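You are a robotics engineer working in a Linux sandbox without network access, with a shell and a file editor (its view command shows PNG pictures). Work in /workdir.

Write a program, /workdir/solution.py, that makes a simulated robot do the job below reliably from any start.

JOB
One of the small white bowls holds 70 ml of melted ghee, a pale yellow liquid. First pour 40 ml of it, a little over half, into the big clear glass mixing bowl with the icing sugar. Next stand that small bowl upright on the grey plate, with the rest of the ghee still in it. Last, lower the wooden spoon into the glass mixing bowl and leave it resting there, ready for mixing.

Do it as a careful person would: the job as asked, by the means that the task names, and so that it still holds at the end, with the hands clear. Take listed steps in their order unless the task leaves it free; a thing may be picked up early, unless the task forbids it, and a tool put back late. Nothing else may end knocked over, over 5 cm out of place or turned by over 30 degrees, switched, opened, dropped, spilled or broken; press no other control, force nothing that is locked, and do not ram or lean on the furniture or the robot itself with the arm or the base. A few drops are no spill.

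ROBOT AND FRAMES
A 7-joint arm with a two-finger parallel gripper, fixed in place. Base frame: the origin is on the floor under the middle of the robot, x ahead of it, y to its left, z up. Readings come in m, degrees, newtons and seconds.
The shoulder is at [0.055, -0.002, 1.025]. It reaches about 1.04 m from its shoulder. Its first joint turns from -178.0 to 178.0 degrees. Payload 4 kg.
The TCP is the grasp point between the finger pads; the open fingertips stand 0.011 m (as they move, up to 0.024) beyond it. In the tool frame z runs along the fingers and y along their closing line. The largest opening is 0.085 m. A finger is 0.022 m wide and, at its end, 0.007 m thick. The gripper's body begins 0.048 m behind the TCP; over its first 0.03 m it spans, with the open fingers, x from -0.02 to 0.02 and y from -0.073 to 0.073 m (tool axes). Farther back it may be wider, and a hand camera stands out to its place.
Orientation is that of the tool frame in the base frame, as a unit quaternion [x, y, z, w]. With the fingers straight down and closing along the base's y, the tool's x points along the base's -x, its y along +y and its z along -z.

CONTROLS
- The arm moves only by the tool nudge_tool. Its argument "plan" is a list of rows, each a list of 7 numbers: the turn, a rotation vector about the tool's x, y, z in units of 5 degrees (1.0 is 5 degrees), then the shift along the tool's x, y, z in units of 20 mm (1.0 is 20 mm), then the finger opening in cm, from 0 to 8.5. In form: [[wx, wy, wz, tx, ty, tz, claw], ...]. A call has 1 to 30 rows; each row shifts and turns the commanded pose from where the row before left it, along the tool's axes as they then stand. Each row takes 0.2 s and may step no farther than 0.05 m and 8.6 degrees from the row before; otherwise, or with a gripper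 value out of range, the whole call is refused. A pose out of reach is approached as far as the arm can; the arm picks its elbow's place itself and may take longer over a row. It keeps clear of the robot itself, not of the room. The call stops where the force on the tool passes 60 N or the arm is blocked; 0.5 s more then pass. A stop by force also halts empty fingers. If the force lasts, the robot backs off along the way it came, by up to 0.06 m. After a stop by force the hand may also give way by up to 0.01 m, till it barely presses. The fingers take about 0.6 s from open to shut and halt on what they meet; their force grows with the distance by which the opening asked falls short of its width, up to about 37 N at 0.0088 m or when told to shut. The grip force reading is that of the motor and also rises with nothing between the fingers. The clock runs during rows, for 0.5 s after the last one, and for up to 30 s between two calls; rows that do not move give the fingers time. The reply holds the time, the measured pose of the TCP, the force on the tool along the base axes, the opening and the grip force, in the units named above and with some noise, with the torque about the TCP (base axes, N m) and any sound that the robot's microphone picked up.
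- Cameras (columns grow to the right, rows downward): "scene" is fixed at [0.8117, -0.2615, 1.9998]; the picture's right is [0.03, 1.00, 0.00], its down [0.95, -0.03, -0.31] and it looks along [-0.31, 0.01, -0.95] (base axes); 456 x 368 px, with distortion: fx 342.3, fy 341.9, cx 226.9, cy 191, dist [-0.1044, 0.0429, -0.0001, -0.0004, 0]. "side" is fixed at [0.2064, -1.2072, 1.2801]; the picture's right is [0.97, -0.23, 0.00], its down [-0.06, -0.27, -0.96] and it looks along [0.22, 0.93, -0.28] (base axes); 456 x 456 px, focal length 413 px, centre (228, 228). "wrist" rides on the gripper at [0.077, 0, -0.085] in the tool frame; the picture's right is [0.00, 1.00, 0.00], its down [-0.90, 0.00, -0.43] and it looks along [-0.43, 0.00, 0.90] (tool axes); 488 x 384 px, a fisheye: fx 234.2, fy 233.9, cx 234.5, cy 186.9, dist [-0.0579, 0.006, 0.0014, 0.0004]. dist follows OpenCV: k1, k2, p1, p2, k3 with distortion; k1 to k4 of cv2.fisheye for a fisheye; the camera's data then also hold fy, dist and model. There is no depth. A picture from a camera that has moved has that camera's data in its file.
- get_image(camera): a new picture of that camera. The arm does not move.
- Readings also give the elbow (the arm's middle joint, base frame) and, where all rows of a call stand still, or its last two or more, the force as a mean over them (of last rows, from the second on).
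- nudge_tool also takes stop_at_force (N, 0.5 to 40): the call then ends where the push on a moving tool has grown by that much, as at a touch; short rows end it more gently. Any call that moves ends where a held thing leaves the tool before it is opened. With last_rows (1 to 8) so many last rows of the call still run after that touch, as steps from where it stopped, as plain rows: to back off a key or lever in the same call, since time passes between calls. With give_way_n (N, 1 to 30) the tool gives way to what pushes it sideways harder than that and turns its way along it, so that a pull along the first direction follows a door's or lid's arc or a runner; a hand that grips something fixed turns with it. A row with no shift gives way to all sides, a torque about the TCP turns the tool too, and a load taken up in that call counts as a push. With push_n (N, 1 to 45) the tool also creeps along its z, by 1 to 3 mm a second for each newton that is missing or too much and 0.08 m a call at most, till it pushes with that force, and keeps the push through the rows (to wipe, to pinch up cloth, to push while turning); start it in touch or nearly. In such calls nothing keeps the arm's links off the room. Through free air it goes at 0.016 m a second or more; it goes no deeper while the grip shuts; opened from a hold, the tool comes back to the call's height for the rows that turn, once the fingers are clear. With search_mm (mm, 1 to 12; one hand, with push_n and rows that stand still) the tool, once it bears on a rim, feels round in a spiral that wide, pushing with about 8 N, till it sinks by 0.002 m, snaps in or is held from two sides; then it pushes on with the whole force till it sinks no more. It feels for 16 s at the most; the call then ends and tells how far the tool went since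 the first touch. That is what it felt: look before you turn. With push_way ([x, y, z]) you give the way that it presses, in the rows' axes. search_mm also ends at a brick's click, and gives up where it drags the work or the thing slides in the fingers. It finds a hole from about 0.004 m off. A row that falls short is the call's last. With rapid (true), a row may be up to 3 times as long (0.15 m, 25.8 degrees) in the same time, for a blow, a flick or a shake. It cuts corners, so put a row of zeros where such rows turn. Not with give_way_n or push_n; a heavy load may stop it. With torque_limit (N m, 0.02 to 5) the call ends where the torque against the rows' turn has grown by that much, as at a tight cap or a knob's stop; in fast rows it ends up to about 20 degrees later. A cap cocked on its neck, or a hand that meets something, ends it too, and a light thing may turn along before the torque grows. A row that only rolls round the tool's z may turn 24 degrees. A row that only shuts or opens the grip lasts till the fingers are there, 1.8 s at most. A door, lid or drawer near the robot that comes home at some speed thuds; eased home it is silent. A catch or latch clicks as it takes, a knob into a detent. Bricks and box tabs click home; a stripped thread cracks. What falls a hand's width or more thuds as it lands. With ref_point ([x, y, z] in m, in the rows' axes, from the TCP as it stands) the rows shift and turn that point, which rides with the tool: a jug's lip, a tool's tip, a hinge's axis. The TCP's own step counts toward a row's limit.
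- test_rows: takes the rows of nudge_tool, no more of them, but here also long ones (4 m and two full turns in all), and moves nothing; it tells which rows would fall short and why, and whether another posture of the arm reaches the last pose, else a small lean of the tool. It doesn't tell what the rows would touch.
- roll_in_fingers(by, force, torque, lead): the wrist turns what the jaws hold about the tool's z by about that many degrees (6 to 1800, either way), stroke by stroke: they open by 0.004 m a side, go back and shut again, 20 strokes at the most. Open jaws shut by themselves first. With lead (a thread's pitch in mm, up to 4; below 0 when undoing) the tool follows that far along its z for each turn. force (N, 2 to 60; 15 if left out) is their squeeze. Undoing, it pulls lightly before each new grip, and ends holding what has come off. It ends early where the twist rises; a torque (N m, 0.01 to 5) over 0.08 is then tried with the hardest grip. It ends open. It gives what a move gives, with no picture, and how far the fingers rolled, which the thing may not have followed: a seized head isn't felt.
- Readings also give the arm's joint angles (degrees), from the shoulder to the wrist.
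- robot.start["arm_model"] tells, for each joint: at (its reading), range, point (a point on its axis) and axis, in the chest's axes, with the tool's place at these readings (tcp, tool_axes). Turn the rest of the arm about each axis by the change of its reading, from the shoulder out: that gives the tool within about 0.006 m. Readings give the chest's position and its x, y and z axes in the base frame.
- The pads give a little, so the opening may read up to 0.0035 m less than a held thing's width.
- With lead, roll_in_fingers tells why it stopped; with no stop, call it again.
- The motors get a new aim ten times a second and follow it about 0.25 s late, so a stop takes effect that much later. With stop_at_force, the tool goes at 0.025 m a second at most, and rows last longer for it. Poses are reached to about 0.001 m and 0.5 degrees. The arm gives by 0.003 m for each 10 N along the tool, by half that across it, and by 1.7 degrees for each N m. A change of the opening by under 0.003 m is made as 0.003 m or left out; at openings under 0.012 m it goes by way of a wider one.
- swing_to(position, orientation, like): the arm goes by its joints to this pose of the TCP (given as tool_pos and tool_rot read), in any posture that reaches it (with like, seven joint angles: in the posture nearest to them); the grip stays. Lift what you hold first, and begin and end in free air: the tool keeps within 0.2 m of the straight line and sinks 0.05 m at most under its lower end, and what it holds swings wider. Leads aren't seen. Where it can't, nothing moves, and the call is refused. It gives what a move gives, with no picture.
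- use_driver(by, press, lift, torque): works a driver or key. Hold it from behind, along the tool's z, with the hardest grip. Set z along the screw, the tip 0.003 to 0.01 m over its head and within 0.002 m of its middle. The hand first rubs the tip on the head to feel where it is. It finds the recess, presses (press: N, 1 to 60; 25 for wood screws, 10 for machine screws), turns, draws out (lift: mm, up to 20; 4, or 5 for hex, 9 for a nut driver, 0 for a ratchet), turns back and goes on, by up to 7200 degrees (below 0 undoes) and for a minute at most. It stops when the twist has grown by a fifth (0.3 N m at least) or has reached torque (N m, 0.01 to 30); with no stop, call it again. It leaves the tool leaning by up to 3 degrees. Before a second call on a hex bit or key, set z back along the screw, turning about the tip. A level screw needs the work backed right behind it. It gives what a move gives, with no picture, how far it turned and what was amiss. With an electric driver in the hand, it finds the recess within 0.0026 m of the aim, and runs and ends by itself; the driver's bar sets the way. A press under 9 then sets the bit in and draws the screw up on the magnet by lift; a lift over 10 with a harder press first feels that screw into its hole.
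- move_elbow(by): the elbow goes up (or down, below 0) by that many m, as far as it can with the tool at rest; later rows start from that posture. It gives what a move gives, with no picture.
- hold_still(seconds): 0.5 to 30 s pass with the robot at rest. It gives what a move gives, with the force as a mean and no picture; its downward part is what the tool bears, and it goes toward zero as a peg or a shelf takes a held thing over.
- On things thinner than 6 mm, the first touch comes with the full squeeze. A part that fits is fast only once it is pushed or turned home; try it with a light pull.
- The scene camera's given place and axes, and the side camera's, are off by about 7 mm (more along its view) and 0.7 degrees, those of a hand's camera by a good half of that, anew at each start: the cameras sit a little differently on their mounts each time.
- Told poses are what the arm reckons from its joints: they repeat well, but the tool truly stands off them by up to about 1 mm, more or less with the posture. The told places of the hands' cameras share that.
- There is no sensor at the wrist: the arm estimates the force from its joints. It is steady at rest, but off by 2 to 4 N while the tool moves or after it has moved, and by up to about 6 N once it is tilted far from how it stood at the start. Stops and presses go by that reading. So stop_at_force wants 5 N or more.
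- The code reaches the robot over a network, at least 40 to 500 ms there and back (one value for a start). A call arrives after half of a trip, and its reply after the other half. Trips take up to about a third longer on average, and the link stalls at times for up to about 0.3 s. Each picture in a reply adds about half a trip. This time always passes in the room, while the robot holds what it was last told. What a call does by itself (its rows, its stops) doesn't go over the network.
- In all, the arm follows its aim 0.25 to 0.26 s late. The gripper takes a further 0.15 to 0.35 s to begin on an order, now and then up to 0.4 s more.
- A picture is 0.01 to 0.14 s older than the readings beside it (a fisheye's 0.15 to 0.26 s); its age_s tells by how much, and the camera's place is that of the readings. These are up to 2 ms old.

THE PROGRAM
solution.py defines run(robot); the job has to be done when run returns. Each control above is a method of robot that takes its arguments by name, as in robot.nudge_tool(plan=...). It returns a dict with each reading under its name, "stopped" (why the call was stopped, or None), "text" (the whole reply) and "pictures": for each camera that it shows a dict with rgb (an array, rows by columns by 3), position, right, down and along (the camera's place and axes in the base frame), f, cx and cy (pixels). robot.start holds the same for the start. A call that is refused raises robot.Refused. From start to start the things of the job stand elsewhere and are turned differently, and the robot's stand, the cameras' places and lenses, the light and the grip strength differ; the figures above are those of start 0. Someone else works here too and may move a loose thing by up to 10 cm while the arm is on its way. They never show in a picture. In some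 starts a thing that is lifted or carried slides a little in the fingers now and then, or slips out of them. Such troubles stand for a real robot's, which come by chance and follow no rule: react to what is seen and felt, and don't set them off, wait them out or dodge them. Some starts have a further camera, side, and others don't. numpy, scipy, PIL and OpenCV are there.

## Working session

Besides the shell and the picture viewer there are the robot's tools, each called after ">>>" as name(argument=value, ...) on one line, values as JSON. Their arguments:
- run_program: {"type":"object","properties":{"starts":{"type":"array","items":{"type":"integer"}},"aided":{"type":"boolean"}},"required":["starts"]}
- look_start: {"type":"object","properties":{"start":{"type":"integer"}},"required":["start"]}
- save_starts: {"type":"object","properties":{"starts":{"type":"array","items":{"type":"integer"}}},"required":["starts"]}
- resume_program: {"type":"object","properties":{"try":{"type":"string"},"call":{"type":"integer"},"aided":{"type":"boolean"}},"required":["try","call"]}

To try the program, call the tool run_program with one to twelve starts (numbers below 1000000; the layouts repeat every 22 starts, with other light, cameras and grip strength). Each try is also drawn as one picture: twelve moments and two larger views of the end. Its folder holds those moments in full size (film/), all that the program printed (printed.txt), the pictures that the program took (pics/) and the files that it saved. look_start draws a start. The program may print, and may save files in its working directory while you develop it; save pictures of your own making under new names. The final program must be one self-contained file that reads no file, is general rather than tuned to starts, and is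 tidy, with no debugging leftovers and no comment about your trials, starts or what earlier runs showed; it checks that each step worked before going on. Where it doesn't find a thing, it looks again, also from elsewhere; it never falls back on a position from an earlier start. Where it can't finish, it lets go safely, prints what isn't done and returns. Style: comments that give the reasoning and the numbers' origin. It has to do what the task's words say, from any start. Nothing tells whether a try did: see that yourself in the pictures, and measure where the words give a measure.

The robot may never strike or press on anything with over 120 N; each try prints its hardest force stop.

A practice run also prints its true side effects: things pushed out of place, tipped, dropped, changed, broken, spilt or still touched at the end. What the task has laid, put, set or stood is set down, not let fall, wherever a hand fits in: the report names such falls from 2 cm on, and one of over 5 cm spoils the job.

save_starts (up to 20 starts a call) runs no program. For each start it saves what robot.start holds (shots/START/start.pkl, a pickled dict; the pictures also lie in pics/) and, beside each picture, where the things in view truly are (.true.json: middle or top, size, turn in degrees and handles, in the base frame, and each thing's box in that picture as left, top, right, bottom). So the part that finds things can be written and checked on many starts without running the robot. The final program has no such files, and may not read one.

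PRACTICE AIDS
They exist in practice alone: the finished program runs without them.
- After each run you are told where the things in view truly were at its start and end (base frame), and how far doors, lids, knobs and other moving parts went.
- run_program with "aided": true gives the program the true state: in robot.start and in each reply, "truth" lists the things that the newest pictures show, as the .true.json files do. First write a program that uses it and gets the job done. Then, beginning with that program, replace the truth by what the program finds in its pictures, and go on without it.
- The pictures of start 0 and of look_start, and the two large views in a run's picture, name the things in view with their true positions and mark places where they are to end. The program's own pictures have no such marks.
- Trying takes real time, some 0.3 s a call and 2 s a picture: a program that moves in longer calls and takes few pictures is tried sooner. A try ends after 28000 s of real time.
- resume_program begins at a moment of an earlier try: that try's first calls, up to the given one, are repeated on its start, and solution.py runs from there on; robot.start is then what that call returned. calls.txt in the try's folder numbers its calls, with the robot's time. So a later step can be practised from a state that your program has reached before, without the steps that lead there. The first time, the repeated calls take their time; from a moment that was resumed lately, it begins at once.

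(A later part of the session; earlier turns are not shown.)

>>> run_program(starts=[37,31,25,34,39,41,42,28,29,30,32,35])

```text
start 37: the program ran to its end; ended at 250 s after 137 calls; force stops 0; side effects: none; picture: runs/015_start37/film.png
truly, at the start (base frame, m): small bowl middle [0.798, -0.242, 0.888], turned -48.0 degrees; mixing bowl middle [0.8, -0.483, 0.919], turned -90.0 degrees; side plate middle [0.286, -0.315, 0.87], turned 81.0 degrees; wooden spoon middle [0.298, -0.727, 0.868], turned 48.0 degrees; dish of chopped pistachios middle [0.55, -0.05, 0.875], turned -90.0 degrees; pestle middle [0.53, 0.15, 0.879], turned -82.0 degrees; ramekin of semolina middle [0.67, -0.04, 0.883], turned -90.0 degrees; pinch bowl middle [0.613, -0.261, 0.881], turned -90.0 degrees
truly, at the end (base frame, m): small bowl middle [0.307, -0.31, 0.894], turned -113.0 degrees; mixing bowl middle [0.8, -0.483, 0.919], turned -90.0 degrees; side plate middle [0.286, -0.315, 0.87], turned 81.0 degrees; wooden spoon middle [0.827, -0.444, 0.944], turned -124.0 degrees; pinch bowl middle [0.613, -0.261, 0.881], turned -90.0 degrees; place mat middle [0.71, -0.466, 0.861], its own corners [[0.47, -0.3, 0.862], [0.47, -0.632, 0.862], [0.95, -0.633, 0.862], [0.95, -0.3, 0.862]], 100% lying open; fluted ramekin middle [0.687, -0.23, 0.879], turned -90.0 degrees
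truly, parts that move: kitchen scale tare button slides from 0 (shut) to 2 (open) mm: -0 at the start, -0 to -0 on the way, -0 at the end; dial turns from 0 (shut) to 355 (open) degrees: 0 at the start, 0 to 0 on the way, 0 at the end
Poured about 39 ml of ghee; 32 ml are left.
The small bowl stands on the plate.
Could not yet lay the spoon into the mixing bowl: stopped in row 3: the held thing left the tool; the commanded pose is now the measured one.
The spoon rests in the mixing bowl.

start 31: the program ran to its end; ended at 234 s after 130 calls; force stops 0; side effects: none; picture: runs/015_start31/film.png
truly, at the start (base frame, m): small bowl middle [0.799, -0.165, 0.888], turned -78.0 degrees; mixing bowl middle [0.757, -0.452, 0.919], turned 95.0 degrees; side plate middle [0.299, -0.159, 0.87], turned -148.0 degrees; wooden spoon middle [0.406, -0.538, 0.868], turned 89.0 degrees; dish of chopped pistachios middle [0.55, 0.0, 0.875], turned -90.0 degrees; pinch bowl middle [0.613, -0.211, 0.881], turned -90.0 degrees
truly, at the end (base frame, m): small bowl middle [0.299, -0.159, 0.894], turned -147.0 degrees; mixing bowl middle [0.756, -0.453, 0.919], turned 94.0 degrees; side plate middle [0.299, -0.159, 0.87], turned -148.0 degrees; wooden spoon middle [0.788, -0.409, 0.941], turned -122.0 degrees; pinch bowl middle [0.613, -0.211, 0.881], turned -90.0 degrees; place mat middle [0.71, -0.416, 0.861], its own corners [[0.47, -0.25, 0.862], [0.47, -0.582, 0.862], [0.95, -0.583, 0.862], [0.95, -0.25, 0.862]], 100% lying open; fluted ramekin middle [0.687, -0.18, 0.879], turned -90.0 degrees
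truly, parts that move: kitchen scale tare button slides from 0 (shut) to 2 (open) mm: -0 at the start, -0 to -0 on the way, -0 at the end; dial turns from 0 (shut) to 355 (open) degrees: 0 at the start, 0 to 0 on the way, 0 at the end
Poured about 40 ml of ghee; 30 ml are left.
Could not yet stand the small bowl on the plate: the bowl has slid too far for the way to the plate.
The small bowl stands on the plate.
Could not yet lay the spoon into the mixing bowl: the fingers met something beside the spoon.
The spoon rests in the mixing bowl.

start 25: the program ran to its end; ended at 232 s after 152 calls; force stops 0; side effects: none; picture: runs/015_start25/film.png
truly, at the start (base frame, m): small bowl middle [0.78, 0.3, 0.888], turned -128.0 degrees; mixing bowl middle [0.682, 0.049, 0.919], turned 105.0 degrees; side plate middle [0.248, 0.262, 0.87], turned 90.0 degrees; wooden spoon middle [0.271, 0.014, 0.868], turned -15.0 degrees; spatula middle [0.53, -0.185, 0.864], turned -8.0 degrees; teaspoon middle [0.54, -0.245, 0.867], turned -5.0 degrees
truly, at the end (base frame, m): small bowl middle [0.249, 0.269, 0.894], turned -143.0 degrees; mixing bowl middle [0.682, 0.049, 0.919], turned 105.0 degrees; side plate middle [0.248, 0.262, 0.87], turned 90.0 degrees; wooden spoon middle [0.678, 0.096, 0.943], turned -86.0 degrees; place mat middle [0.66, 0.084, 0.861], its own corners [[0.42, 0.251, 0.862], [0.42, -0.082, 0.862], [0.9, -0.083, 0.862], [0.9, 0.25, 0.862]], 100% lying open; spatula middle [0.53, -0.185, 0.864], turned -8.0 degrees; pinch bowl middle [0.563, 0.289, 0.881], turned -90.0 degrees
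truly, parts that move: kitchen scale tare button slides from 0 (shut) to 2 (open) mm: -0 at the start, -0 to -0 on the way, -0 at the end; utensil drawer slides from 0 (shut) to 340 (open) mm: 0 at the start, 0 to 0 on the way, 0 at the end; linen drawer slides from 0 (shut) to 340 (open) mm: 0 at the start, 0 to 0 on the way, 0 at the end; dial turns from 0 (shut) to 355 (open) degrees: 0 at the start, 0 to 0 on the way, 0 at the end
Poured about 41 ml of ghee; 30 ml are left.
Could not yet stand the small bowl on the plate: the bowl has slid too far for the way to the plate.
The small bowl stands on the plate.
Could not yet lay the spoon into the mixing bowl: stopped in row 4: the held thing left the tool; the commanded pose is now the measured one.
Could not yet lay the spoon into the mixing bowl: stopped in row 4: the held thing left the tool; the commanded pose is now the measured one.
The spoon rests in the mixing bowl.

start 34: the program ran to its end; ended at 195 s after 88 calls; force stops 0; side effects: none; picture: runs/015_start34/film.png
truly, at the start (base frame, m): small bowl middle [0.799, -0.175, 0.888], turned -169.0 degrees; mixing bowl middle [0.769, -0.524, 0.919], turned 88.0 degrees; side plate middle [0.265, -0.261, 0.87], turned 179.0 degrees; wooden spoon middle [0.279, -0.547, 0.868], turned 55.0 degrees
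truly, at the end (base frame, m): small bowl middle [0.265, -0.268, 0.894], turned 106.0 degrees; mixing bowl middle [0.769, -0.524, 0.919], turned 88.0 degrees; side plate middle [0.265, -0.261, 0.87], turned 179.0 degrees; wooden spoon middle [0.806, -0.487, 0.943], turned -127.0 degrees; place mat middle [0.71, -0.466, 0.861], its own corners [[0.47, -0.299, 0.862], [0.47, -0.632, 0.862], [0.95, -0.632, 0.862], [0.95, -0.299, 0.862]], 100% lying open; pinch bowl middle [0.613, -0.261, 0.881], turned -90.0 degrees; fluted ramekin middle [0.687, -0.23, 0.879], turned -90.0 degrees
truly, parts that move: kitchen scale tare button slides from 0 (shut) to 2 (open) mm: -0 at the start, -0 to -0 on the way, -0 at the end; dial turns from 0 (shut) to 355 (open) degrees: 0 at the start, 0 to 0 on the way, 0 at the end
Poured about 39 ml of ghee; 31 ml are left.
The small bowl stands on the plate.
The spoon rests in the mixing bowl.

start 39: the program ran to its end; ended at 170 s after 89 calls; force stops 0; side effects: none; picture: runs/015_start39/film.png
truly, at the start (base frame, m): small bowl middle [0.889, -0.254, 0.888], turned -8.0 degrees; mixing bowl middle [0.79, -0.483, 0.919], turned 80.0 degrees; side plate middle [0.358, -0.181, 0.87], turned 152.0 degrees; wooden spoon middle [0.345, -0.646, 0.868], turned 95.0 degrees; dish of chopped pistachios middle [0.6, -0.05, 0.875], turned -90.0 degrees
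truly, at the end (base frame, m): small bowl middle [0.364, -0.183, 0.894], turned -63.0 degrees; mixing bowl middle [0.79, -0.483, 0.919], turned 80.0 degrees; side plate middle [0.358, -0.181, 0.87], turned 152.0 degrees; wooden spoon middle [0.827, -0.446, 0.942], turned -140.0 degrees; pinch bowl middle [0.663, -0.261, 0.881], turned -90.0 degrees; place mat middle [0.76, -0.466, 0.861], its own corners [[0.52, -0.3, 0.862], [0.52, -0.633, 0.862], [1.0, -0.633, 0.862], [1.0, -0.3, 0.862]], 100% lying open; fluted ramekin middle [0.737, -0.23, 0.879], turned -90.0 degrees
truly, parts that move: kitchen scale tare button slides from 0 (shut) to 2 (open) mm: -0 at the start, -0 to -0 on the way, -0 at the end
Poured about 41 ml of ghee; 29 ml are left.
The small bowl stands on the plate.
The spoon rests in the mixing bowl.

start 41: the program ran to its end; ended at 160 s after 89 calls; force stops 0; side effects: none; picture: runs/015_start41/film.png
truly, at the start (base frame, m): small bowl middle [0.811, -0.118, 0.888], turned 108.0 degrees; mixing bowl middle [0.734, -0.459, 0.919], turned -17.0 degrees; side plate middle [0.298, -0.017, 0.87], turned 62.0 degrees; wooden spoon middle [0.298, -0.602, 0.868], turned -89.0 degrees; pinch bowl middle [0.613, -0.211, 0.881], turned -90.0 degrees; dish of chopped pistachios middle [0.55, 0.0, 0.875], turned -90.0 degrees; fluted ramekin middle [0.687, -0.18, 0.879], turned -90.0 degrees
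truly, at the end (base frame, m): small bowl middle [0.307, -0.018, 0.894], turned 47.0 degrees; mixing bowl middle [0.734, -0.459, 0.919], turned -17.0 degrees; side plate middle [0.298, -0.017, 0.87], turned 62.0 degrees; wooden spoon middle [0.703, -0.423, 0.945], turned -51.0 degrees; pinch bowl middle [0.613, -0.211, 0.881], turned -90.0 degrees; place mat middle [0.71, -0.416, 0.861], its own corners [[0.47, -0.25, 0.862], [0.47, -0.582, 0.862], [0.95, -0.583, 0.862], [0.95, -0.25, 0.862]], 100% lying open; fluted ramekin middle [0.687, -0.18, 0.879], turned -90.0 degrees
truly, parts that move: kitchen scale tare button slides from 0 (shut) to 2 (open) mm: -0 at the start, -0 to -0 on the way, -0 at the end
Poured about 39 ml of ghee; 31 ml are left.
The small bowl stands on the plate.
The spoon rests in the mixing bowl.

start 42: the program ran to its end; ended at 167 s after 85 calls; force stops 0; side effects: none; picture: runs/015_start42/film.png
truly, at the start (base frame, m): small bowl middle [0.323, -0.774, 0.888], turned 125.0 degrees; mixing bowl middle [0.048, -0.802, 0.919], turned 169.0 degrees; side plate middle [0.393, -0.31, 0.87], turned -169.0 degrees; wooden spoon middle [0.112, -0.231, 0.868], turned -153.0 degrees; spatula middle [-0.185, -0.53, 0.864], turned -98.0 degrees; teaspoon middle [-0.245, -0.54, 0.867], turned -95.0 degrees
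truly, at the end (base frame, m): small bowl middle [0.405, -0.312, 0.894], turned 137.0 degrees; mixing bowl middle [0.048, -0.802, 0.919], turned 169.0 degrees; side plate middle [0.393, -0.31, 0.87], turned -169.0 degrees; wooden spoon middle [0.05, -0.748, 0.941], turned -91.0 degrees; place mat middle [0.084, -0.66, 0.861], its own corners [[0.25, -0.42, 0.862], [-0.083, -0.42, 0.862], [-0.083, -0.9, 0.862], [0.25, -0.9, 0.862]], 100% lying open; pinch bowl middle [0.289, -0.563, 0.881], turned 180.0 degrees; fluted ramekin middle [0.32, -0.637, 0.879], turned 180.0 degrees; spatula middle [-0.185, -0.53, 0.864], turned -98.0 degrees
truly, parts that move: kitchen scale tare button slides from 0 (shut) to 2 (open) mm: -0 at the start, -0 to -0 on the way, -0 at the end; dial turns from 0 (shut) to 355 (open) degrees: 0 at the start, 0 to 0 on the way, 0 at the end
Poured about 40 ml of ghee; 31 ml are left.
The small bowl stands on the plate.
The spoon rests in the mixing bowl.

start 28: the program ran to its end; ended at 426 s after 208 calls; force stops 0; side effects: none; picture: runs/015_start28/film.png
truly, at the start (base frame, m): small bowl middle [0.83, -0.223, 0.888], turned -93.0 degrees; mixing bowl middle [0.65, -0.45, 0.919], turned -90.0 degrees; side plate middle [0.354, -0.139, 0.87], turned 72.0 degrees; wooden spoon middle [0.263, -0.673, 0.868], turned 71.0 degrees
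truly, at the end (base frame, m): small bowl middle [0.357, -0.136, 0.894], turned -144.0 degrees; mixing bowl middle [0.65, -0.45, 0.919], turned -90.0 degrees; side plate middle [0.354, -0.139, 0.87], turned 72.0 degrees; wooden spoon middle [0.68, -0.407, 0.944], turned -127.0 degrees; pinch bowl middle [0.613, -0.261, 0.881], turned -90.0 degrees; fluted ramekin middle [0.687, -0.23, 0.879], turned -90.0 degrees; place mat middle [0.71, -0.466, 0.861], its own corners [[0.47, -0.299, 0.862], [0.47, -0.632, 0.862], [0.95, -0.632, 0.862], [0.95, -0.299, 0.862]], 100% lying open
truly, parts that move: kitchen scale tare button slides from 0 (shut) to 2 (open) mm: -0 at the start, -0 to -0 on the way, -0 at the end
Poured about 41 ml of ghee; 30 ml are left.
Could not yet stand the small bowl on the plate: the bowl has slid too far for the way to the plate.
Could not yet stand the small bowl on the plate: the bowl of ghee was not found.
Could not yet stand the small bowl on the plate: the bowl of ghee was not found.
The small bowl stands on the plate.
Could not yet lay the spoon into the mixing bowl: stopped in row 4: the held thing left the tool; the commanded pose is now the measured one.
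Could not yet lay the spoon into the mixing bowl: stopped in row 3: the held thing left the tool; the commanded pose is now the measured one.
The spoon rests in the mixing bowl.

start 29: the program ran to its end; ended at 188 s after 103 calls; force stops 0; side effects: none; picture: runs/015_start29/film.png
truly, at the start (base frame, m): small bowl middle [0.731, 0.395, 0.888], turned -90.0 degrees; mixing bowl middle [0.795, 0.167, 0.919], turned 169.0 degrees; side plate middle [0.24, 0.497, 0.87], turned -53.0 degrees; wooden spoon middle [0.34, 0.009, 0.868], turned -80.0 degrees
truly, at the end (base frame, m): small bowl middle [0.241, 0.508, 0.894], turned -59.0 degrees; mixing bowl middle [0.795, 0.167, 0.919], turned 169.0 degrees; side plate middle [0.24, 0.497, 0.87], turned -53.0 degrees; wooden spoon middle [0.743, 0.157, 0.942], turned 13.0 degrees; place mat middle [0.66, 0.184, 0.861], its own corners [[0.42, 0.351, 0.862], [0.42, 0.018, 0.862], [0.9, 0.017, 0.862], [0.9, 0.35, 0.862]], 100% lying open; spatula middle [0.53, -0.085, 0.864], turned -8.0 degrees; pinch bowl middle [0.563, 0.389, 0.881], turned -90.0 degrees
truly, parts that move: utensil drawer slides from 0 (shut) to 340 (open) mm: 0 at the start, 0 to 0 on the way, 0 at the end; kitchen scale tare button slides from 0 (shut) to 2 (open) mm: -0 at the start, -0 to -0 on the way, -0 at the end; linen drawer slides from 0 (shut) to 340 (open) mm: 0 at the start, 0 to 0 on the way, 0 at the end; dial turns from 0 (shut) to 355 (open) degrees: 0 at the start, 0 to 0 on the way, 0 at the end
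Poured about 38 ml of ghee; 33 ml are left.
The small bowl stands on the plate.
Could not yet lay the spoon into the mixing bowl: stopped in row 6: the held thing left the tool; the commanded pose is now the measured one.
The spoon rests in the mixing bowl.

start 30: the program ran to its end; ended at 365 s after 260 calls; force stops 0; side effects: none; picture: runs/015_start30/film.png
truly, at the start (base frame, m): small bowl middle [0.23, 0.892, 0.888], turned 15.0 degrees; mixing bowl middle [0.45, 0.7, 0.919], turned 0.0 degrees; side plate middle [0.16, 0.339, 0.87], turned 118.0 degrees; wooden spoon middle [0.646, 0.29, 0.868], turned -171.0 degrees; dish of chopped pistachios middle [0.05, 0.6, 0.875], turned 0.0 degrees
truly, at the end (base frame, m): small bowl middle [0.227, 0.893, 0.888], turned 25.0 degrees; mixing bowl middle [0.45, 0.7, 0.919], turned 0.0 degrees; side plate middle [0.16, 0.339, 0.87], turned 118.0 degrees; wooden spoon middle [0.646, 0.29, 0.868], turned -171.0 degrees; dish of chopped pistachios middle [0.05, 0.6, 0.875], turned 0.0 degrees; pestle middle [-0.15, 0.58, 0.879], turned 8.0 degrees
truly, parts that move: kitchen scale tare button slides from 0 (shut) to 2 (open) mm: -0 at the start, -0 to -0 on the way, -0 at the end
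Poured about 40 ml of ghee; 31 ml are left.
Could not yet stand the small bowl on the plate: the bowl has slid too far for the way to the plate.
Could not yet stand the small bowl on the plate: the arm fell short of a pose.
Could not yet stand the small bowl on the plate: the arm fell short of a pose.
Could not yet stand the small bowl on the plate: the arm fell short of a pose.
Could not yet stand the small bowl on the plate: the arm fell short of a pose.
Could not yet stand the small bowl on the plate: the arm fell short of a pose.
Could not yet stand the small bowl on the plate: the arm fell short of a pose.
Could not yet stand the small bowl on the plate: the arm fell short of a pose.
Could not yet stand the small bowl on the plate: the arm fell short of a pose.
Could not yet stand the small bowl on the plate: the arm fell short of a pose.
Could not yet stand the small bowl on the plate: the arm fell short of a pose.
Could not yet stand the small bowl on the plate: the arm fell short of a pose.
Could not yet stand the small bowl on the plate: the arm fell short of a pose.
Could not yet stand the small bowl on the plate: the arm fell short of a pose.
Not done: stand the small bowl on the plate.
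Not done: lay the spoon into the mixing bowl.

start 32: the program ran to its end; ended at 152 s after 83 calls; force stops 0; side effects: none; picture: runs/015_start32/film.png
truly, at the start (base frame, m): small bowl middle [0.851, 0.238, 0.888], turned -85.0 degrees; mixing bowl middle [0.765, -0.105, 0.919], turned 72.0 degrees; side plate middle [0.278, 0.174, 0.87], turned -75.0 degrees; wooden spoon middle [0.304, -0.098, 0.868], turned -179.0 degrees; pinch bowl middle [0.613, 0.139, 0.881], turned -90.0 degrees
truly, at the end (base frame, m): small bowl middle [0.276, 0.173, 0.894], turned -104.0 degrees; mixing bowl middle [0.765, -0.105, 0.919], turned 72.0 degrees; side plate middle [0.278, 0.174, 0.87], turned -75.0 degrees; wooden spoon middle [0.749, -0.057, 0.942], turned -69.0 degrees; place mat middle [0.71, -0.066, 0.861], its own corners [[0.47, 0.101, 0.862], [0.47, -0.232, 0.862], [0.95, -0.233, 0.862], [0.95, 0.1, 0.862]], 100% lying open; pinch bowl middle [0.613, 0.139, 0.881], turned -90.0 degrees; fluted ramekin middle [0.687, 0.17, 0.879], turned -90.0 degrees; spatula middle [0.58, -0.335, 0.864], turned -8.0 degrees
truly, parts that move: kitchen scale tare button slides from 0 (shut) to 2 (open) mm: -0 at the start, -0 to -0 on the way, -0 at the end
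Poured about 39 ml of ghee; 32 ml are left.
The small bowl stands on the plate.
The spoon rests in the mixing bowl.

start 35: the program ran to its end; ended at 194 s after 104 calls; force stops 0; side effects: none; picture: runs/015_start35/film.png
truly, at the start (base frame, m): small bowl middle [0.845, -0.212, 0.888], turned 71.0 degrees; mixing bowl middle [0.731, -0.438, 0.919], turned 89.0 degrees; side plate middle [0.322, -0.351, 0.87], turned -24.0 degrees; wooden spoon middle [0.273, -0.686, 0.868], turned 90.0 degrees
truly, at the end (base frame, m): small bowl middle [0.329, -0.352, 0.894], turned 27.0 degrees; mixing bowl middle [0.731, -0.438, 0.919], turned 88.0 degrees; side plate middle [0.322, -0.351, 0.87], turned -24.0 degrees; wooden spoon middle [0.771, -0.401, 0.941], turned -136.0 degrees; pinch bowl middle [0.613, -0.211, 0.881], turned -90.0 degrees; place mat middle [0.71, -0.416, 0.861], its own corners [[0.47, -0.249, 0.862], [0.47, -0.582, 0.862], [0.95, -0.582, 0.862], [0.95, -0.249, 0.862]], 100% lying open; fluted ramekin middle [0.687, -0.18, 0.879], turned -90.0 degrees
truly, parts that move: kitchen scale tare button slides from 0 (shut) to 2 (open) mm: -0 at the start, -0 to -0 on the way, -0 at the end; dial turns from 0 (shut) to 355 (open) degrees: 0 at the start, 0 to 0 on the way, 0 at the end
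Poured about 40 ml of ghee; 30 ml are left.
The small bowl stands on the plate.
Could not yet lay the spoon into the mixing bowl: stopped in row 4: the held thing left the tool; the commanded pose is now the measured one.
The spoon rests in the mixing bowl.
```

```bash
cd /workdir; wc -l src/*.py solution.py; cat runs/015_start30/debug.txt | head -80; cat runs/015_start30/printed.txt | head -40
```

```text
   127 src/a_base.py
   259 src/b_vision.py
   128 src/c_bowl.py
   184 src/d_arm.py
   200 src/e_plans.py
   435 src/f_job.py
  1341 solution.py
  2674 total
#spot mixing bowl 0.82 [458. 684.]
#spot bowl of ghee 0.98 [241. 870.]
#spot plate 0.74 [174. 324.]
#spot bowl of ghee 0.96 [229. 888.]
#examine shift [-1.37461563  0.30742855 -3.34487139] ml [np.float64(69.75648600595365), np.float64(73.00861295420515)]
#standing 0.97 ml 66.0 [ 0.9  2.9 -3.9]
#standing 0.89 ml 68.9 [-1.1  1.  -1.7]
#bowl overlap 18.0 tilt 4.7 ml 60.0 score 0.95 w 0.0068 [-2.8 43.2 20.2]
#bowl overlap 18.2 tilt 0.8 ml 59.4 score 0.96 w 0.0068 [-3.  43.2 19.6]
#bowl overlap 17.8 tilt 0.3 ml 63.3 score 0.98 w 0.0068 [-2.9 43.2 20.3]
#bowl overlap 17.2 tilt 0.2 ml 57.2 score 0.99 w 0.0068 [-3.3 43.2 20.7]
#bowl overlap 17.2 tilt 1.0 ml 59.1 score 0.98 w 0.0068 [-3.2 43.2 20.9]
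#spot mixing bowl 0.81 [446. 704.]
#bowl overlap 17.0 tilt 0.4 ml 58.7 score 0.97 w 0.0068 [-3.2 43.2 21.1]
#spot mixing bowl 0.80 [446. 704.]
#bowl overlap 16.4 tilt 2.8 ml 30.4 score 1.00 w 0.0054 [-2.9 43.2 21.9]
#bowl overlap 16.6 tilt 0.3 ml 31.1 score 1.00 w 0.0054 [-2.8 43.2 21.8]
#tilt 47.7 aim 38.0 after 41.5 misread 2.7 keep 31.4
#bowl overlap 16.0 tilt 0.4 ml 30.3 score 1.00 w 0.0054 [-3.1 43.2 22.3]
#spot mixing bowl 0.82 [446. 700.]
#bowl overlap 16.5 tilt 0.4 ml 23.3 score 0.99 w 0.0054 [-3.  43.2 21.7]
#tilt 51.9 aim 31.4 after 33.8 misread 2.9 keep 31.4
#bowl overlap 16.8 tilt 0.0 ml 22.8 score 0.99 w 0.0054 [-2.9 43.2 21.4]
#spot mixing bowl 0.81 [446. 704.]
#bowl overlap 16.5 tilt 0.3 ml 20.7 score 1.00 w 0.0054 [-2.7 43.2 22. ]
#tilt 52.8 aim 31.4 after 31.1 misread 3.0 keep 31.4
Poured about 40 ml of ghee; 31 ml are left.
Could not yet stand the small bowl on the plate: the bowl has slid too far for the way to the plate.
#set down True gap -2.6
#spot plate 0.80 [154. 340.]
#spot bowl of ghee 0.44 [222. 889.]
#spot bowl of ghee 0.47 [222. 889.]
#spot bowl of ghee 0.47 [241. 873.]
#spot bowl of ghee 0.45 [171. 993.]
#spot bowl of ghee 0.48 [241. 870.]
Could not yet stand the small bowl on the plate: the arm fell short of a pose.
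#spot plate 0.81 [154. 336.]
#spot bowl of ghee 0.45 [222. 886.]
#spot bowl of ghee 0.45 [222. 886.]
#spot bowl of ghee 0.48 [241. 873.]
#spot bowl of ghee 0.46 [171. 990.]
#spot bowl of ghee 0.48 [241. 873.]
Could not yet stand the small bowl on the plate: the arm fell short of a pose.
#spot plate 0.81 [154. 340.]
#spot bowl of ghee 0.43 [222. 886.]
#spot bowl of ghee 0.46 [222. 886.]
#spot bowl of ghee 0.48 [241. 870.]
#spot bowl of ghee 0.47 [171. 993.]
#spot bowl of ghee 0.48 [241. 873.]
Could not yet stand the small bowl on the plate: the arm fell short of a pose.
#spot plate 0.81 [154. 340.]
#spot bowl of ghee 0.44 [222. 889.]
#spot bowl of ghee 0.46 [222. 886.]
#spot bowl of ghee 0.47 [241. 870.]
#spot bowl of ghee 0.47 [174. 993.]
#spot bowl of ghee 0.47 [241. 873.]
Could not yet stand the small bowl on the plate: the arm fell short of a pose.
#spot plate 0.80 [154. 340.]
#spot bowl of ghee 0.44 [222. 889.]
#spot bowl of ghee 0.44 [222. 886.]
#spot bowl of ghee 0.47 [241. 870.]
#spot bowl of ghee 0.46 [171. 990.]
#spot bowl of ghee 0.49 [241. 873.]
Could not yet stand the small bowl on the plate: the arm fell short of a pose.
#spot plate 0.81 [154. 340.]
#spot bowl of ghee 0.46 [222. 889.]
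#spot bowl of ghee 0.46 [222. 886.]
#spot bowl of ghee 0.48 [241. 873.]
#spot bowl of ghee 0.47 [171. 993.]
#spot bowl of ghee 0.47 [241. 873.]
Could not yet stand the small bowl on the plate: the arm fell short of a pose.
#spot plate 0.80 [154. 340.]
#spot bowl of ghee 0.44 [222. 886.]
#spot bowl of ghee 0.47 [222. 886.]
#spot bowl of ghee 0.48 [241. 873.]
#spot bowl of ghee 0.47 [171. 993.]
#spot bowl of ghee 0.48 [241. 873.]
Could not yet stand the small bowl on the plate: the arm fell short of a pose.
#spot plate 0.80 [154. 340.]
#spot bowl of ghee 0.44 [222. 889.]
Poured about 40 ml of ghee; 31 ml are left.
Could not yet stand the small bowl on the plate: the bowl has slid too far for the way to the plate.
Could not yet stand the small bowl on the plate: the arm fell short of a pose.
Could not yet stand the small bowl on the plate: the arm fell short of a pose.
Could not yet stand the small bowl on the plate: the arm fell short of a pose.
Could not yet stand the small bowl on the plate: the arm fell short of a pose.
Could not yet stand the small bowl on the plate: the arm fell short of a pose.
Could not yet stand the small bowl on the plate: the arm fell short of a pose.
Could not yet stand the small bowl on the plate: the arm fell short of a pose.
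Could not yet stand the small bowl on the plate: the arm fell short of a pose.
Could not yet stand the small bowl on the plate: the arm fell short of a pose.
Could not yet stand the small bowl on the plate: the arm fell short of a pose.
Could not yet stand the small bowl on the plate: the arm fell short of a pose.
Could not yet stand the small bowl on the plate: the arm fell short of a pose.
Could not yet stand the small bowl on the plate: the arm fell short of a pose.
Not done: stand the small bowl on the plate.
Not done: lay the spoon into the mixing bowl.
```

```bash
cd /workdir; cat src/a_base.py src/d_arm.py
```

```text
"""Pour 40 ml of ghee into the mixing bowl, stand its bowl on the plate, lay the spoon in.

The small bowl is wider than the jaws, so it is pinched by its wall, just short of the
ghee, and tipped away from the fingers. The amount is read from the level of the ghee in
the hand camera's picture: the bowl is tipped a little too little, levelled, read, and
tipped again for the rest. The scene camera tells roughly where things are; the hand camera
confirms each right before it is used, since things may be moved or slide in the fingers.

Lengths are in m, angles in degrees, places in the base frame unless said otherwise.
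"""
import itertools
from collections import namedtuple

import cv2
import numpy as np
from scipy.ndimage import gaussian_filter1d, map_coordinates
from scipy.optimize import least_squares
from scipy.spatial.transform import Rotation

# ---------------------------------------------------------------- the things

TO_POUR = 40.0                  # ml, from the job
COUNTER = 0.860                 # height of the worktop

# Small bowl. Its pose is that of the middle of its rim; depths count down from there.
BOWL_HEIGHT = 0.0555
BOWL_WALL_RADIUS = 0.0443       # middle of the wall at the rim, where the jaws meet
BOWL_EDGE_RADIUS = 0.0434       # where the shaded inside meets the lit top of the rim
BOWL_FLARE = 13.0               # lean of the upper wall; at this lean a pinch holds it level
# Per depth of the ghee's surface: the radius of its shoreline, measured in close pictures,
# and the amount, found by weighing at 0.91 g/ml (continued by geometry at both ends).
GHEE_DEPTH = np.array([14.0, 20.0, 24.6, 28.2, 31.5, 35.1, 39.0, 42.0, 46.0]) / 1000
GHEE_RADIUS = np.array([40.4, 38.6, 36.9, 35.4, 33.7, 31.6, 28.2, 24.5, 15.0]) / 1000
GHEE_ML = np.array([128.0, 93.5, 70.0, 53.0, 38.8, 25.0, 12.8, 5.5, 0.0])
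# What stays in the bowl after it has been held at a tilt for a few seconds.
POUR_TILT = np.array([15.0, 28.0, 36.0, 42.0, 46.5, 51.0, 54.5, 59.5, 64.5])
POUR_LEFT_ML = np.array([135.0, 95.0, 70.0, 52.0, 41.0, 30.0, 22.0, 13.0, 7.5])

# Mixing bowl: the line of its glass as (radius, height), from the middle out to the rim.
MIXING_WALL = np.array([[0.0, 0.866], [0.060, 0.866], [0.088, 0.876], [0.112, 0.905],
                        [0.128, 0.945], [0.138, 0.975]])
MIXING_RADIUS, MIXING_RIM = MIXING_WALL[-1]

PLATE_RADIUS, PLATE_RIM, PLATE_WELL = 0.099, 0.879, 0.866

# Spoon. Its frame lies in the middle of its length on the handle's axis, x toward the head.
SPOON_HALF = 0.1495
SPOON_HANDLE_RADIUS = 0.006
SPOON_HEAD = (0.1135, 0.036, 0.024)     # middle along x, half length, half width

# ---------------------------------------------------------------- geometry

X, Y, UP = np.eye(3)


def unit(v):
    v = np.asarray(v, float)
    return v / np.linalg.norm(v, axis=-1, keepdims=True)


def turn(axis, degrees):
    return cv2.Rodrigues(axis * np.radians(degrees))[0]


def axes_from(z, x):
    """Axes with this z, and with their x as near the given one as can be."""
    z = unit(z)
    x = unit(x - z * np.dot(z, x))
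    return np.column_stack([x, np.cross(z, x), z])


def heading(degrees):
    return np.array([np.cos(np.radians(degrees)), np.sin(np.radians(degrees)), 0.0])


def bearing(v):
    return np.degrees(np.arctan2(v[1], v[0]))


def angle_between(a, b):
    return np.degrees(np.arccos(np.clip(np.dot(unit(a), unit(b)), -1, 1)))


def at_height(p, z):
    return np.array([p[0], p[1], z])


def apart(a, b):
    """Distance over the ground."""
    return np.hypot(a[0] - b[0], a[1] - b[1])


def spokes(n):
    """n level unit vectors, evenly spread."""
    return np.array([heading(a) for a in np.arange(n) * 360 / n])


def wrapped(degrees):
    return (degrees + 180) % 360 - 180


class Pose:
    """A frame: origin p and axes R (columns). a @ b is b, given in a's frame."""

    def __init__(self, p, R=np.eye(3)):
        self.p, self.R = np.array(p, float), np.array(R, float)

    def __matmul__(self, other):
        return Pose(self.p + self.R @ other.p, self.R @ other.R)

    def __add__(self, shift):
        return Pose(self.p + shift, self.R)

    def inverse(self):
        return Pose(-self.R.T @ self.p, self.R.T)

    def points(self, local):
        return np.asarray(local) @ self.R.T + self.p

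    def rotvec_to(self, other):
        return Rotation.from_matrix(self.R.T @ other.R).as_rotvec()

    def toward(self, other, share):
        step = Rotation.from_rotvec(self.rotvec_to(other) * share).as_matrix()
        return Pose(self.p + (other.p - self.p) * share, self.R @ step)


# ---------------------------------------------------------------- the arm

# From robot.start["arm_model"]: the links from shoulder to elbow, wrist and TCP.
SHOULDER = np.array([0.060, 0.0, 1.025])
UPPER_ARM, FOREARM, HAND = 0.4208, 0.3143, 0.3095
# How far the wrist may be from the shoulder; both leave room to the elbow's stops.
WRIST_NEAREST, WRIST_FARTHEST = 0.30, 0.712
FINGERTIP, FINGER_HALF_WIDTH = 0.024, 0.011     # of the shut fingers, from the TCP
CLEAR_HEIGHT = 1.10     # a swing from here stays 0.05 over the mixing bowl, the tallest thing


class Trouble(Exception):
    """A step did not go as it should."""


def outward(p):
    return unit(at_height(p - SHOULDER, 0))


def pose_at(joints):
    q1, q2, q3, q4, q5, q6, q7 = joints
    upper = turn(UP, q1) @ turn(Y, q2)
    fore = upper @ turn(UP, -q3) @ turn(Y, q4)
    hand = fore @ turn(UP, -q5) @ turn(Y, q6) @ turn(UP, 180 - q7)
    return Pose(SHOULDER + UPPER_ARM * upper[:, 2] + FOREARM * fore[:, 2] + HAND * hand[:, 2], hand)


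def joints_for(pose):
    """The joint angles for this pose with the elbow up, or None if it is out of easy reach."""
    wrist = pose.p - HAND * pose.R[:, 2] - SHOULDER
    span = np.linalg.norm(wrist)
    if not WRIST_NEAREST <= span <= WRIST_FARTHEST + 1e-6 or np.hypot(*wrist[:2]) < 0.17:
        return None

    def corner(a, b, opposite):
        return np.degrees(np.arccos((a * a + b * b - opposite * opposite) / (2 * a * b)))

    q1 = bearing(wrist)
    q2 = angle_between(wrist, UP) - corner(UPPER_ARM, span, FOREARM)
    q4 = 180 - corner(UPPER_ARM, FOREARM, span)
    hand = (turn(UP, q1) @ turn(Y, q2 + q4)).T @ pose.R
    q5 = (90 - bearing(hand[:, 2])) % 180 - 90
    bent = turn(UP, q5) @ hand
    q6 = np.degrees(np.arctan2(bent[0, 2], bent[2, 2]))
    q7 = wrapped(180 - bearing((turn(Y, -q6) @ bent)[:, 0]))
    return np.array([q1, q2, 0, q4, q5, q6, q7]) if abs(q6) < 112 and abs(q7) < 165 else None


def reachable(*poses):
    return all(joints_for(pose) is not None for pose in poses)


def drawn_in(pose):
    """The pose, shifted toward the robot as far as its reach asks."""
    wrist = pose.p - HAND * pose.R[:, 2]
    room = np.sqrt(max(WRIST_FARTHEST ** 2 - (wrist[2] - SHOULDER[2]) ** 2, 0))
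    return pose + outward(wrist) * min(room - apart(wrist, SHOULDER), 0)


def viewpoint(target, distance, rolls=(0,)):
    """Poses that point the fingers at the target, which then shows just over their tips.

    They look aslant if they can: from straight above, the ghee mirrors the ceiling light.
    """
    out = outward(target)
    for lean in (35, 45, 25, 15, 5, -5, -15, -25):
        sight = np.sin(np.radians(lean)) * out - np.cos(np.radians(lean)) * UP
        poses = [Pose(target - distance * sight, axes_from(sight, out) @ turn(UP, roll)) for roll in rolls]
        if reachable(*poses):
            return poses
    raise Trouble("a place to be looked at is out of reach")


def hand_parts(opening):
    """The gripper as convex parts (corner points, tool frame), traced from its pictures."""
    half = opening / 2
    tip = FINGERTIP - 0.013 * (opening / 0.085) ** 2        # the fingers draw back as they open

    def part(half_width, outline):
        return np.array([[x, y, z] for x in (-half_width, half_width) for y, z in outline])

    parts = [part(0.022, [(-0.035, -0.048), (0.035, -0.048), (-0.04, -0.08), (0.04, -0.08)])]
    pad = [(half, tip), (half + 0.007, tip), (half + 0.012, tip - 0.012),
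           (half + 0.012, tip - 0.040), (half, tip - 0.040)]
    links = [(half, tip - 0.040), (half + 0.029, tip - 0.047), (0.062, -0.066), (0.062, -0.08), (0.0, -0.08)]
    for side in (-1, 1):
        parts.append(part(FINGER_HALF_WIDTH, [(side * y, z) for y, z in pad]))
        parts.append(part(0.015, [(side * y, z) for y, z in links]))
    return parts


class Arm:
    """The robot's controls in terms of poses, with its latest readings."""

    def __init__(self, robot):
        self.robot = robot
        self.note(robot.start)
        self.opening = min(self.width, 0.085)       # as last ordered
        self.camera_shift = np.zeros(3)

    def note(self, reply):
        self.pose = Pose(reply["tool_pos"], Rotation.from_quat(reply["tool_rot"]).as_matrix())
        self.joints, self.width = np.array(reply["joint angles"]), reply["width"]
        return reply

    def follow(self, path, step=0.04, turn_step=7.0, touch=None):
        """Go through these poses, with at most this shift and turn in each row of 0.2 s.

        With `touch` (N) the move may end on contact; returns whether it did.
        """
        poses, last = [], self.pose
        for goal in path:
            rows = max(np.linalg.norm(goal.p - last.p) / step,
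                       np.degrees(np.linalg.norm(last.rotvec_to(goal))) / turn_step)
            poses += [last.toward(goal, share) for share in np.linspace(0, 1, int(rows) + 2)[1:]]
            last = goal
        options = {"stop_at_force": touch} if touch else {}
        for first in range(0, len(poses), 30):
            batch = [self.pose] + poses[first:first + 30]
            plan = [[*np.degrees(a.rotvec_to(b)) / 5, *a.R.T @ (b.p - a.p) / 0.02, self.opening * 100]
                    for a, b in zip(batch, batch[1:])]
            stopped = self.note(self.robot.nudge_tool(plan=np.array(plan).tolist(), **options))["stopped"]
            if stopped and touch and "force" in stopped:
                return True
            if stopped:
                raise Trouble(stopped)
            self.check_arrival(batch[-1])
        return False

    def check_arrival(self, goal):
        if np.linalg.norm(goal.p - self.pose.p) > 0.008 or np.linalg.norm(self.pose.rotvec_to(goal)) > 0.05:
            raise Trouble("the arm fell short of a pose")

    def set_opening(self, opening):
        self.opening = opening
        self.note(self.robot.nudge_tool(plan=[[0, 0, 0, 0, 0, 0, opening * 100]]))

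    def wait(self, seconds):
        self.note(self.robot.hold_still(seconds=seconds))

    def rise(self, height=CLEAR_HEIGHT):
        if self.pose.p[2] < height - 0.002:
            heights = np.linspace(self.pose.p[2], height, 4)[1:]
            self.follow([drawn_in(Pose(at_height(self.pose.p, z), self.pose.R)) for z in heights])

    def swing(self, goal):
        """With an empty hand: up, across by the joints, and down to the goal."""
        self.rise()
        above = drawn_in(Pose(at_height(goal.p, max(goal.p[2], CLEAR_HEIGHT)), goal.R))
        joints = joints_for(above)
        if joints is None:
            raise Trouble("a pose is out of reach")
        try:
            self.note(self.robot.swing_to(position=above.p.tolist(), like=joints.tolist(),
                                          orientation=Rotation.from_matrix(above.R).as_quat().tolist()))
        except self.robot.Refused:      # close to the robot, the joints' own way may dip too low
            self.glide(above)
        self.check_arrival(above)
        if above.p[2] > goal.p[2]:
            self.follow([goal])

    def glide(self, goal, load=((0, 0, 0),)):
        """Like a swing, but in rows, so that no point of the load (tool frame) dips on the way."""
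        joints = joints_for(goal)
        if joints is None:
            raise Trouble("a pose is out of reach")
        change, path = joints - self.joints, []
        ends = [pose.points(load)[:, 2].min() for pose in (self.pose, goal)]
        for share in np.linspace(0, 1, int(np.abs(change).max() / 4) + 2)[1:-1]:
            pose = pose_at(self.joints + share * change)
            dip = np.interp(share, [0, 1], ends) - pose.points(load)[:, 2].min()
            path.append(drawn_in(pose + UP * max(dip, 0)))
        self.follow(path + [goal], turn_step=8.0)

    def hand_view(self):
        view = View(self.robot.get_image(camera="wrist")["pictures"]["wrist"], self.camera_shift)
        for part in hand_parts(self.width):
            view.hide(self.pose.points(part))
        return view

    def scene_view(self):
        return View(self.robot.get_image(camera="scene")["pictures"]["scene"])
```

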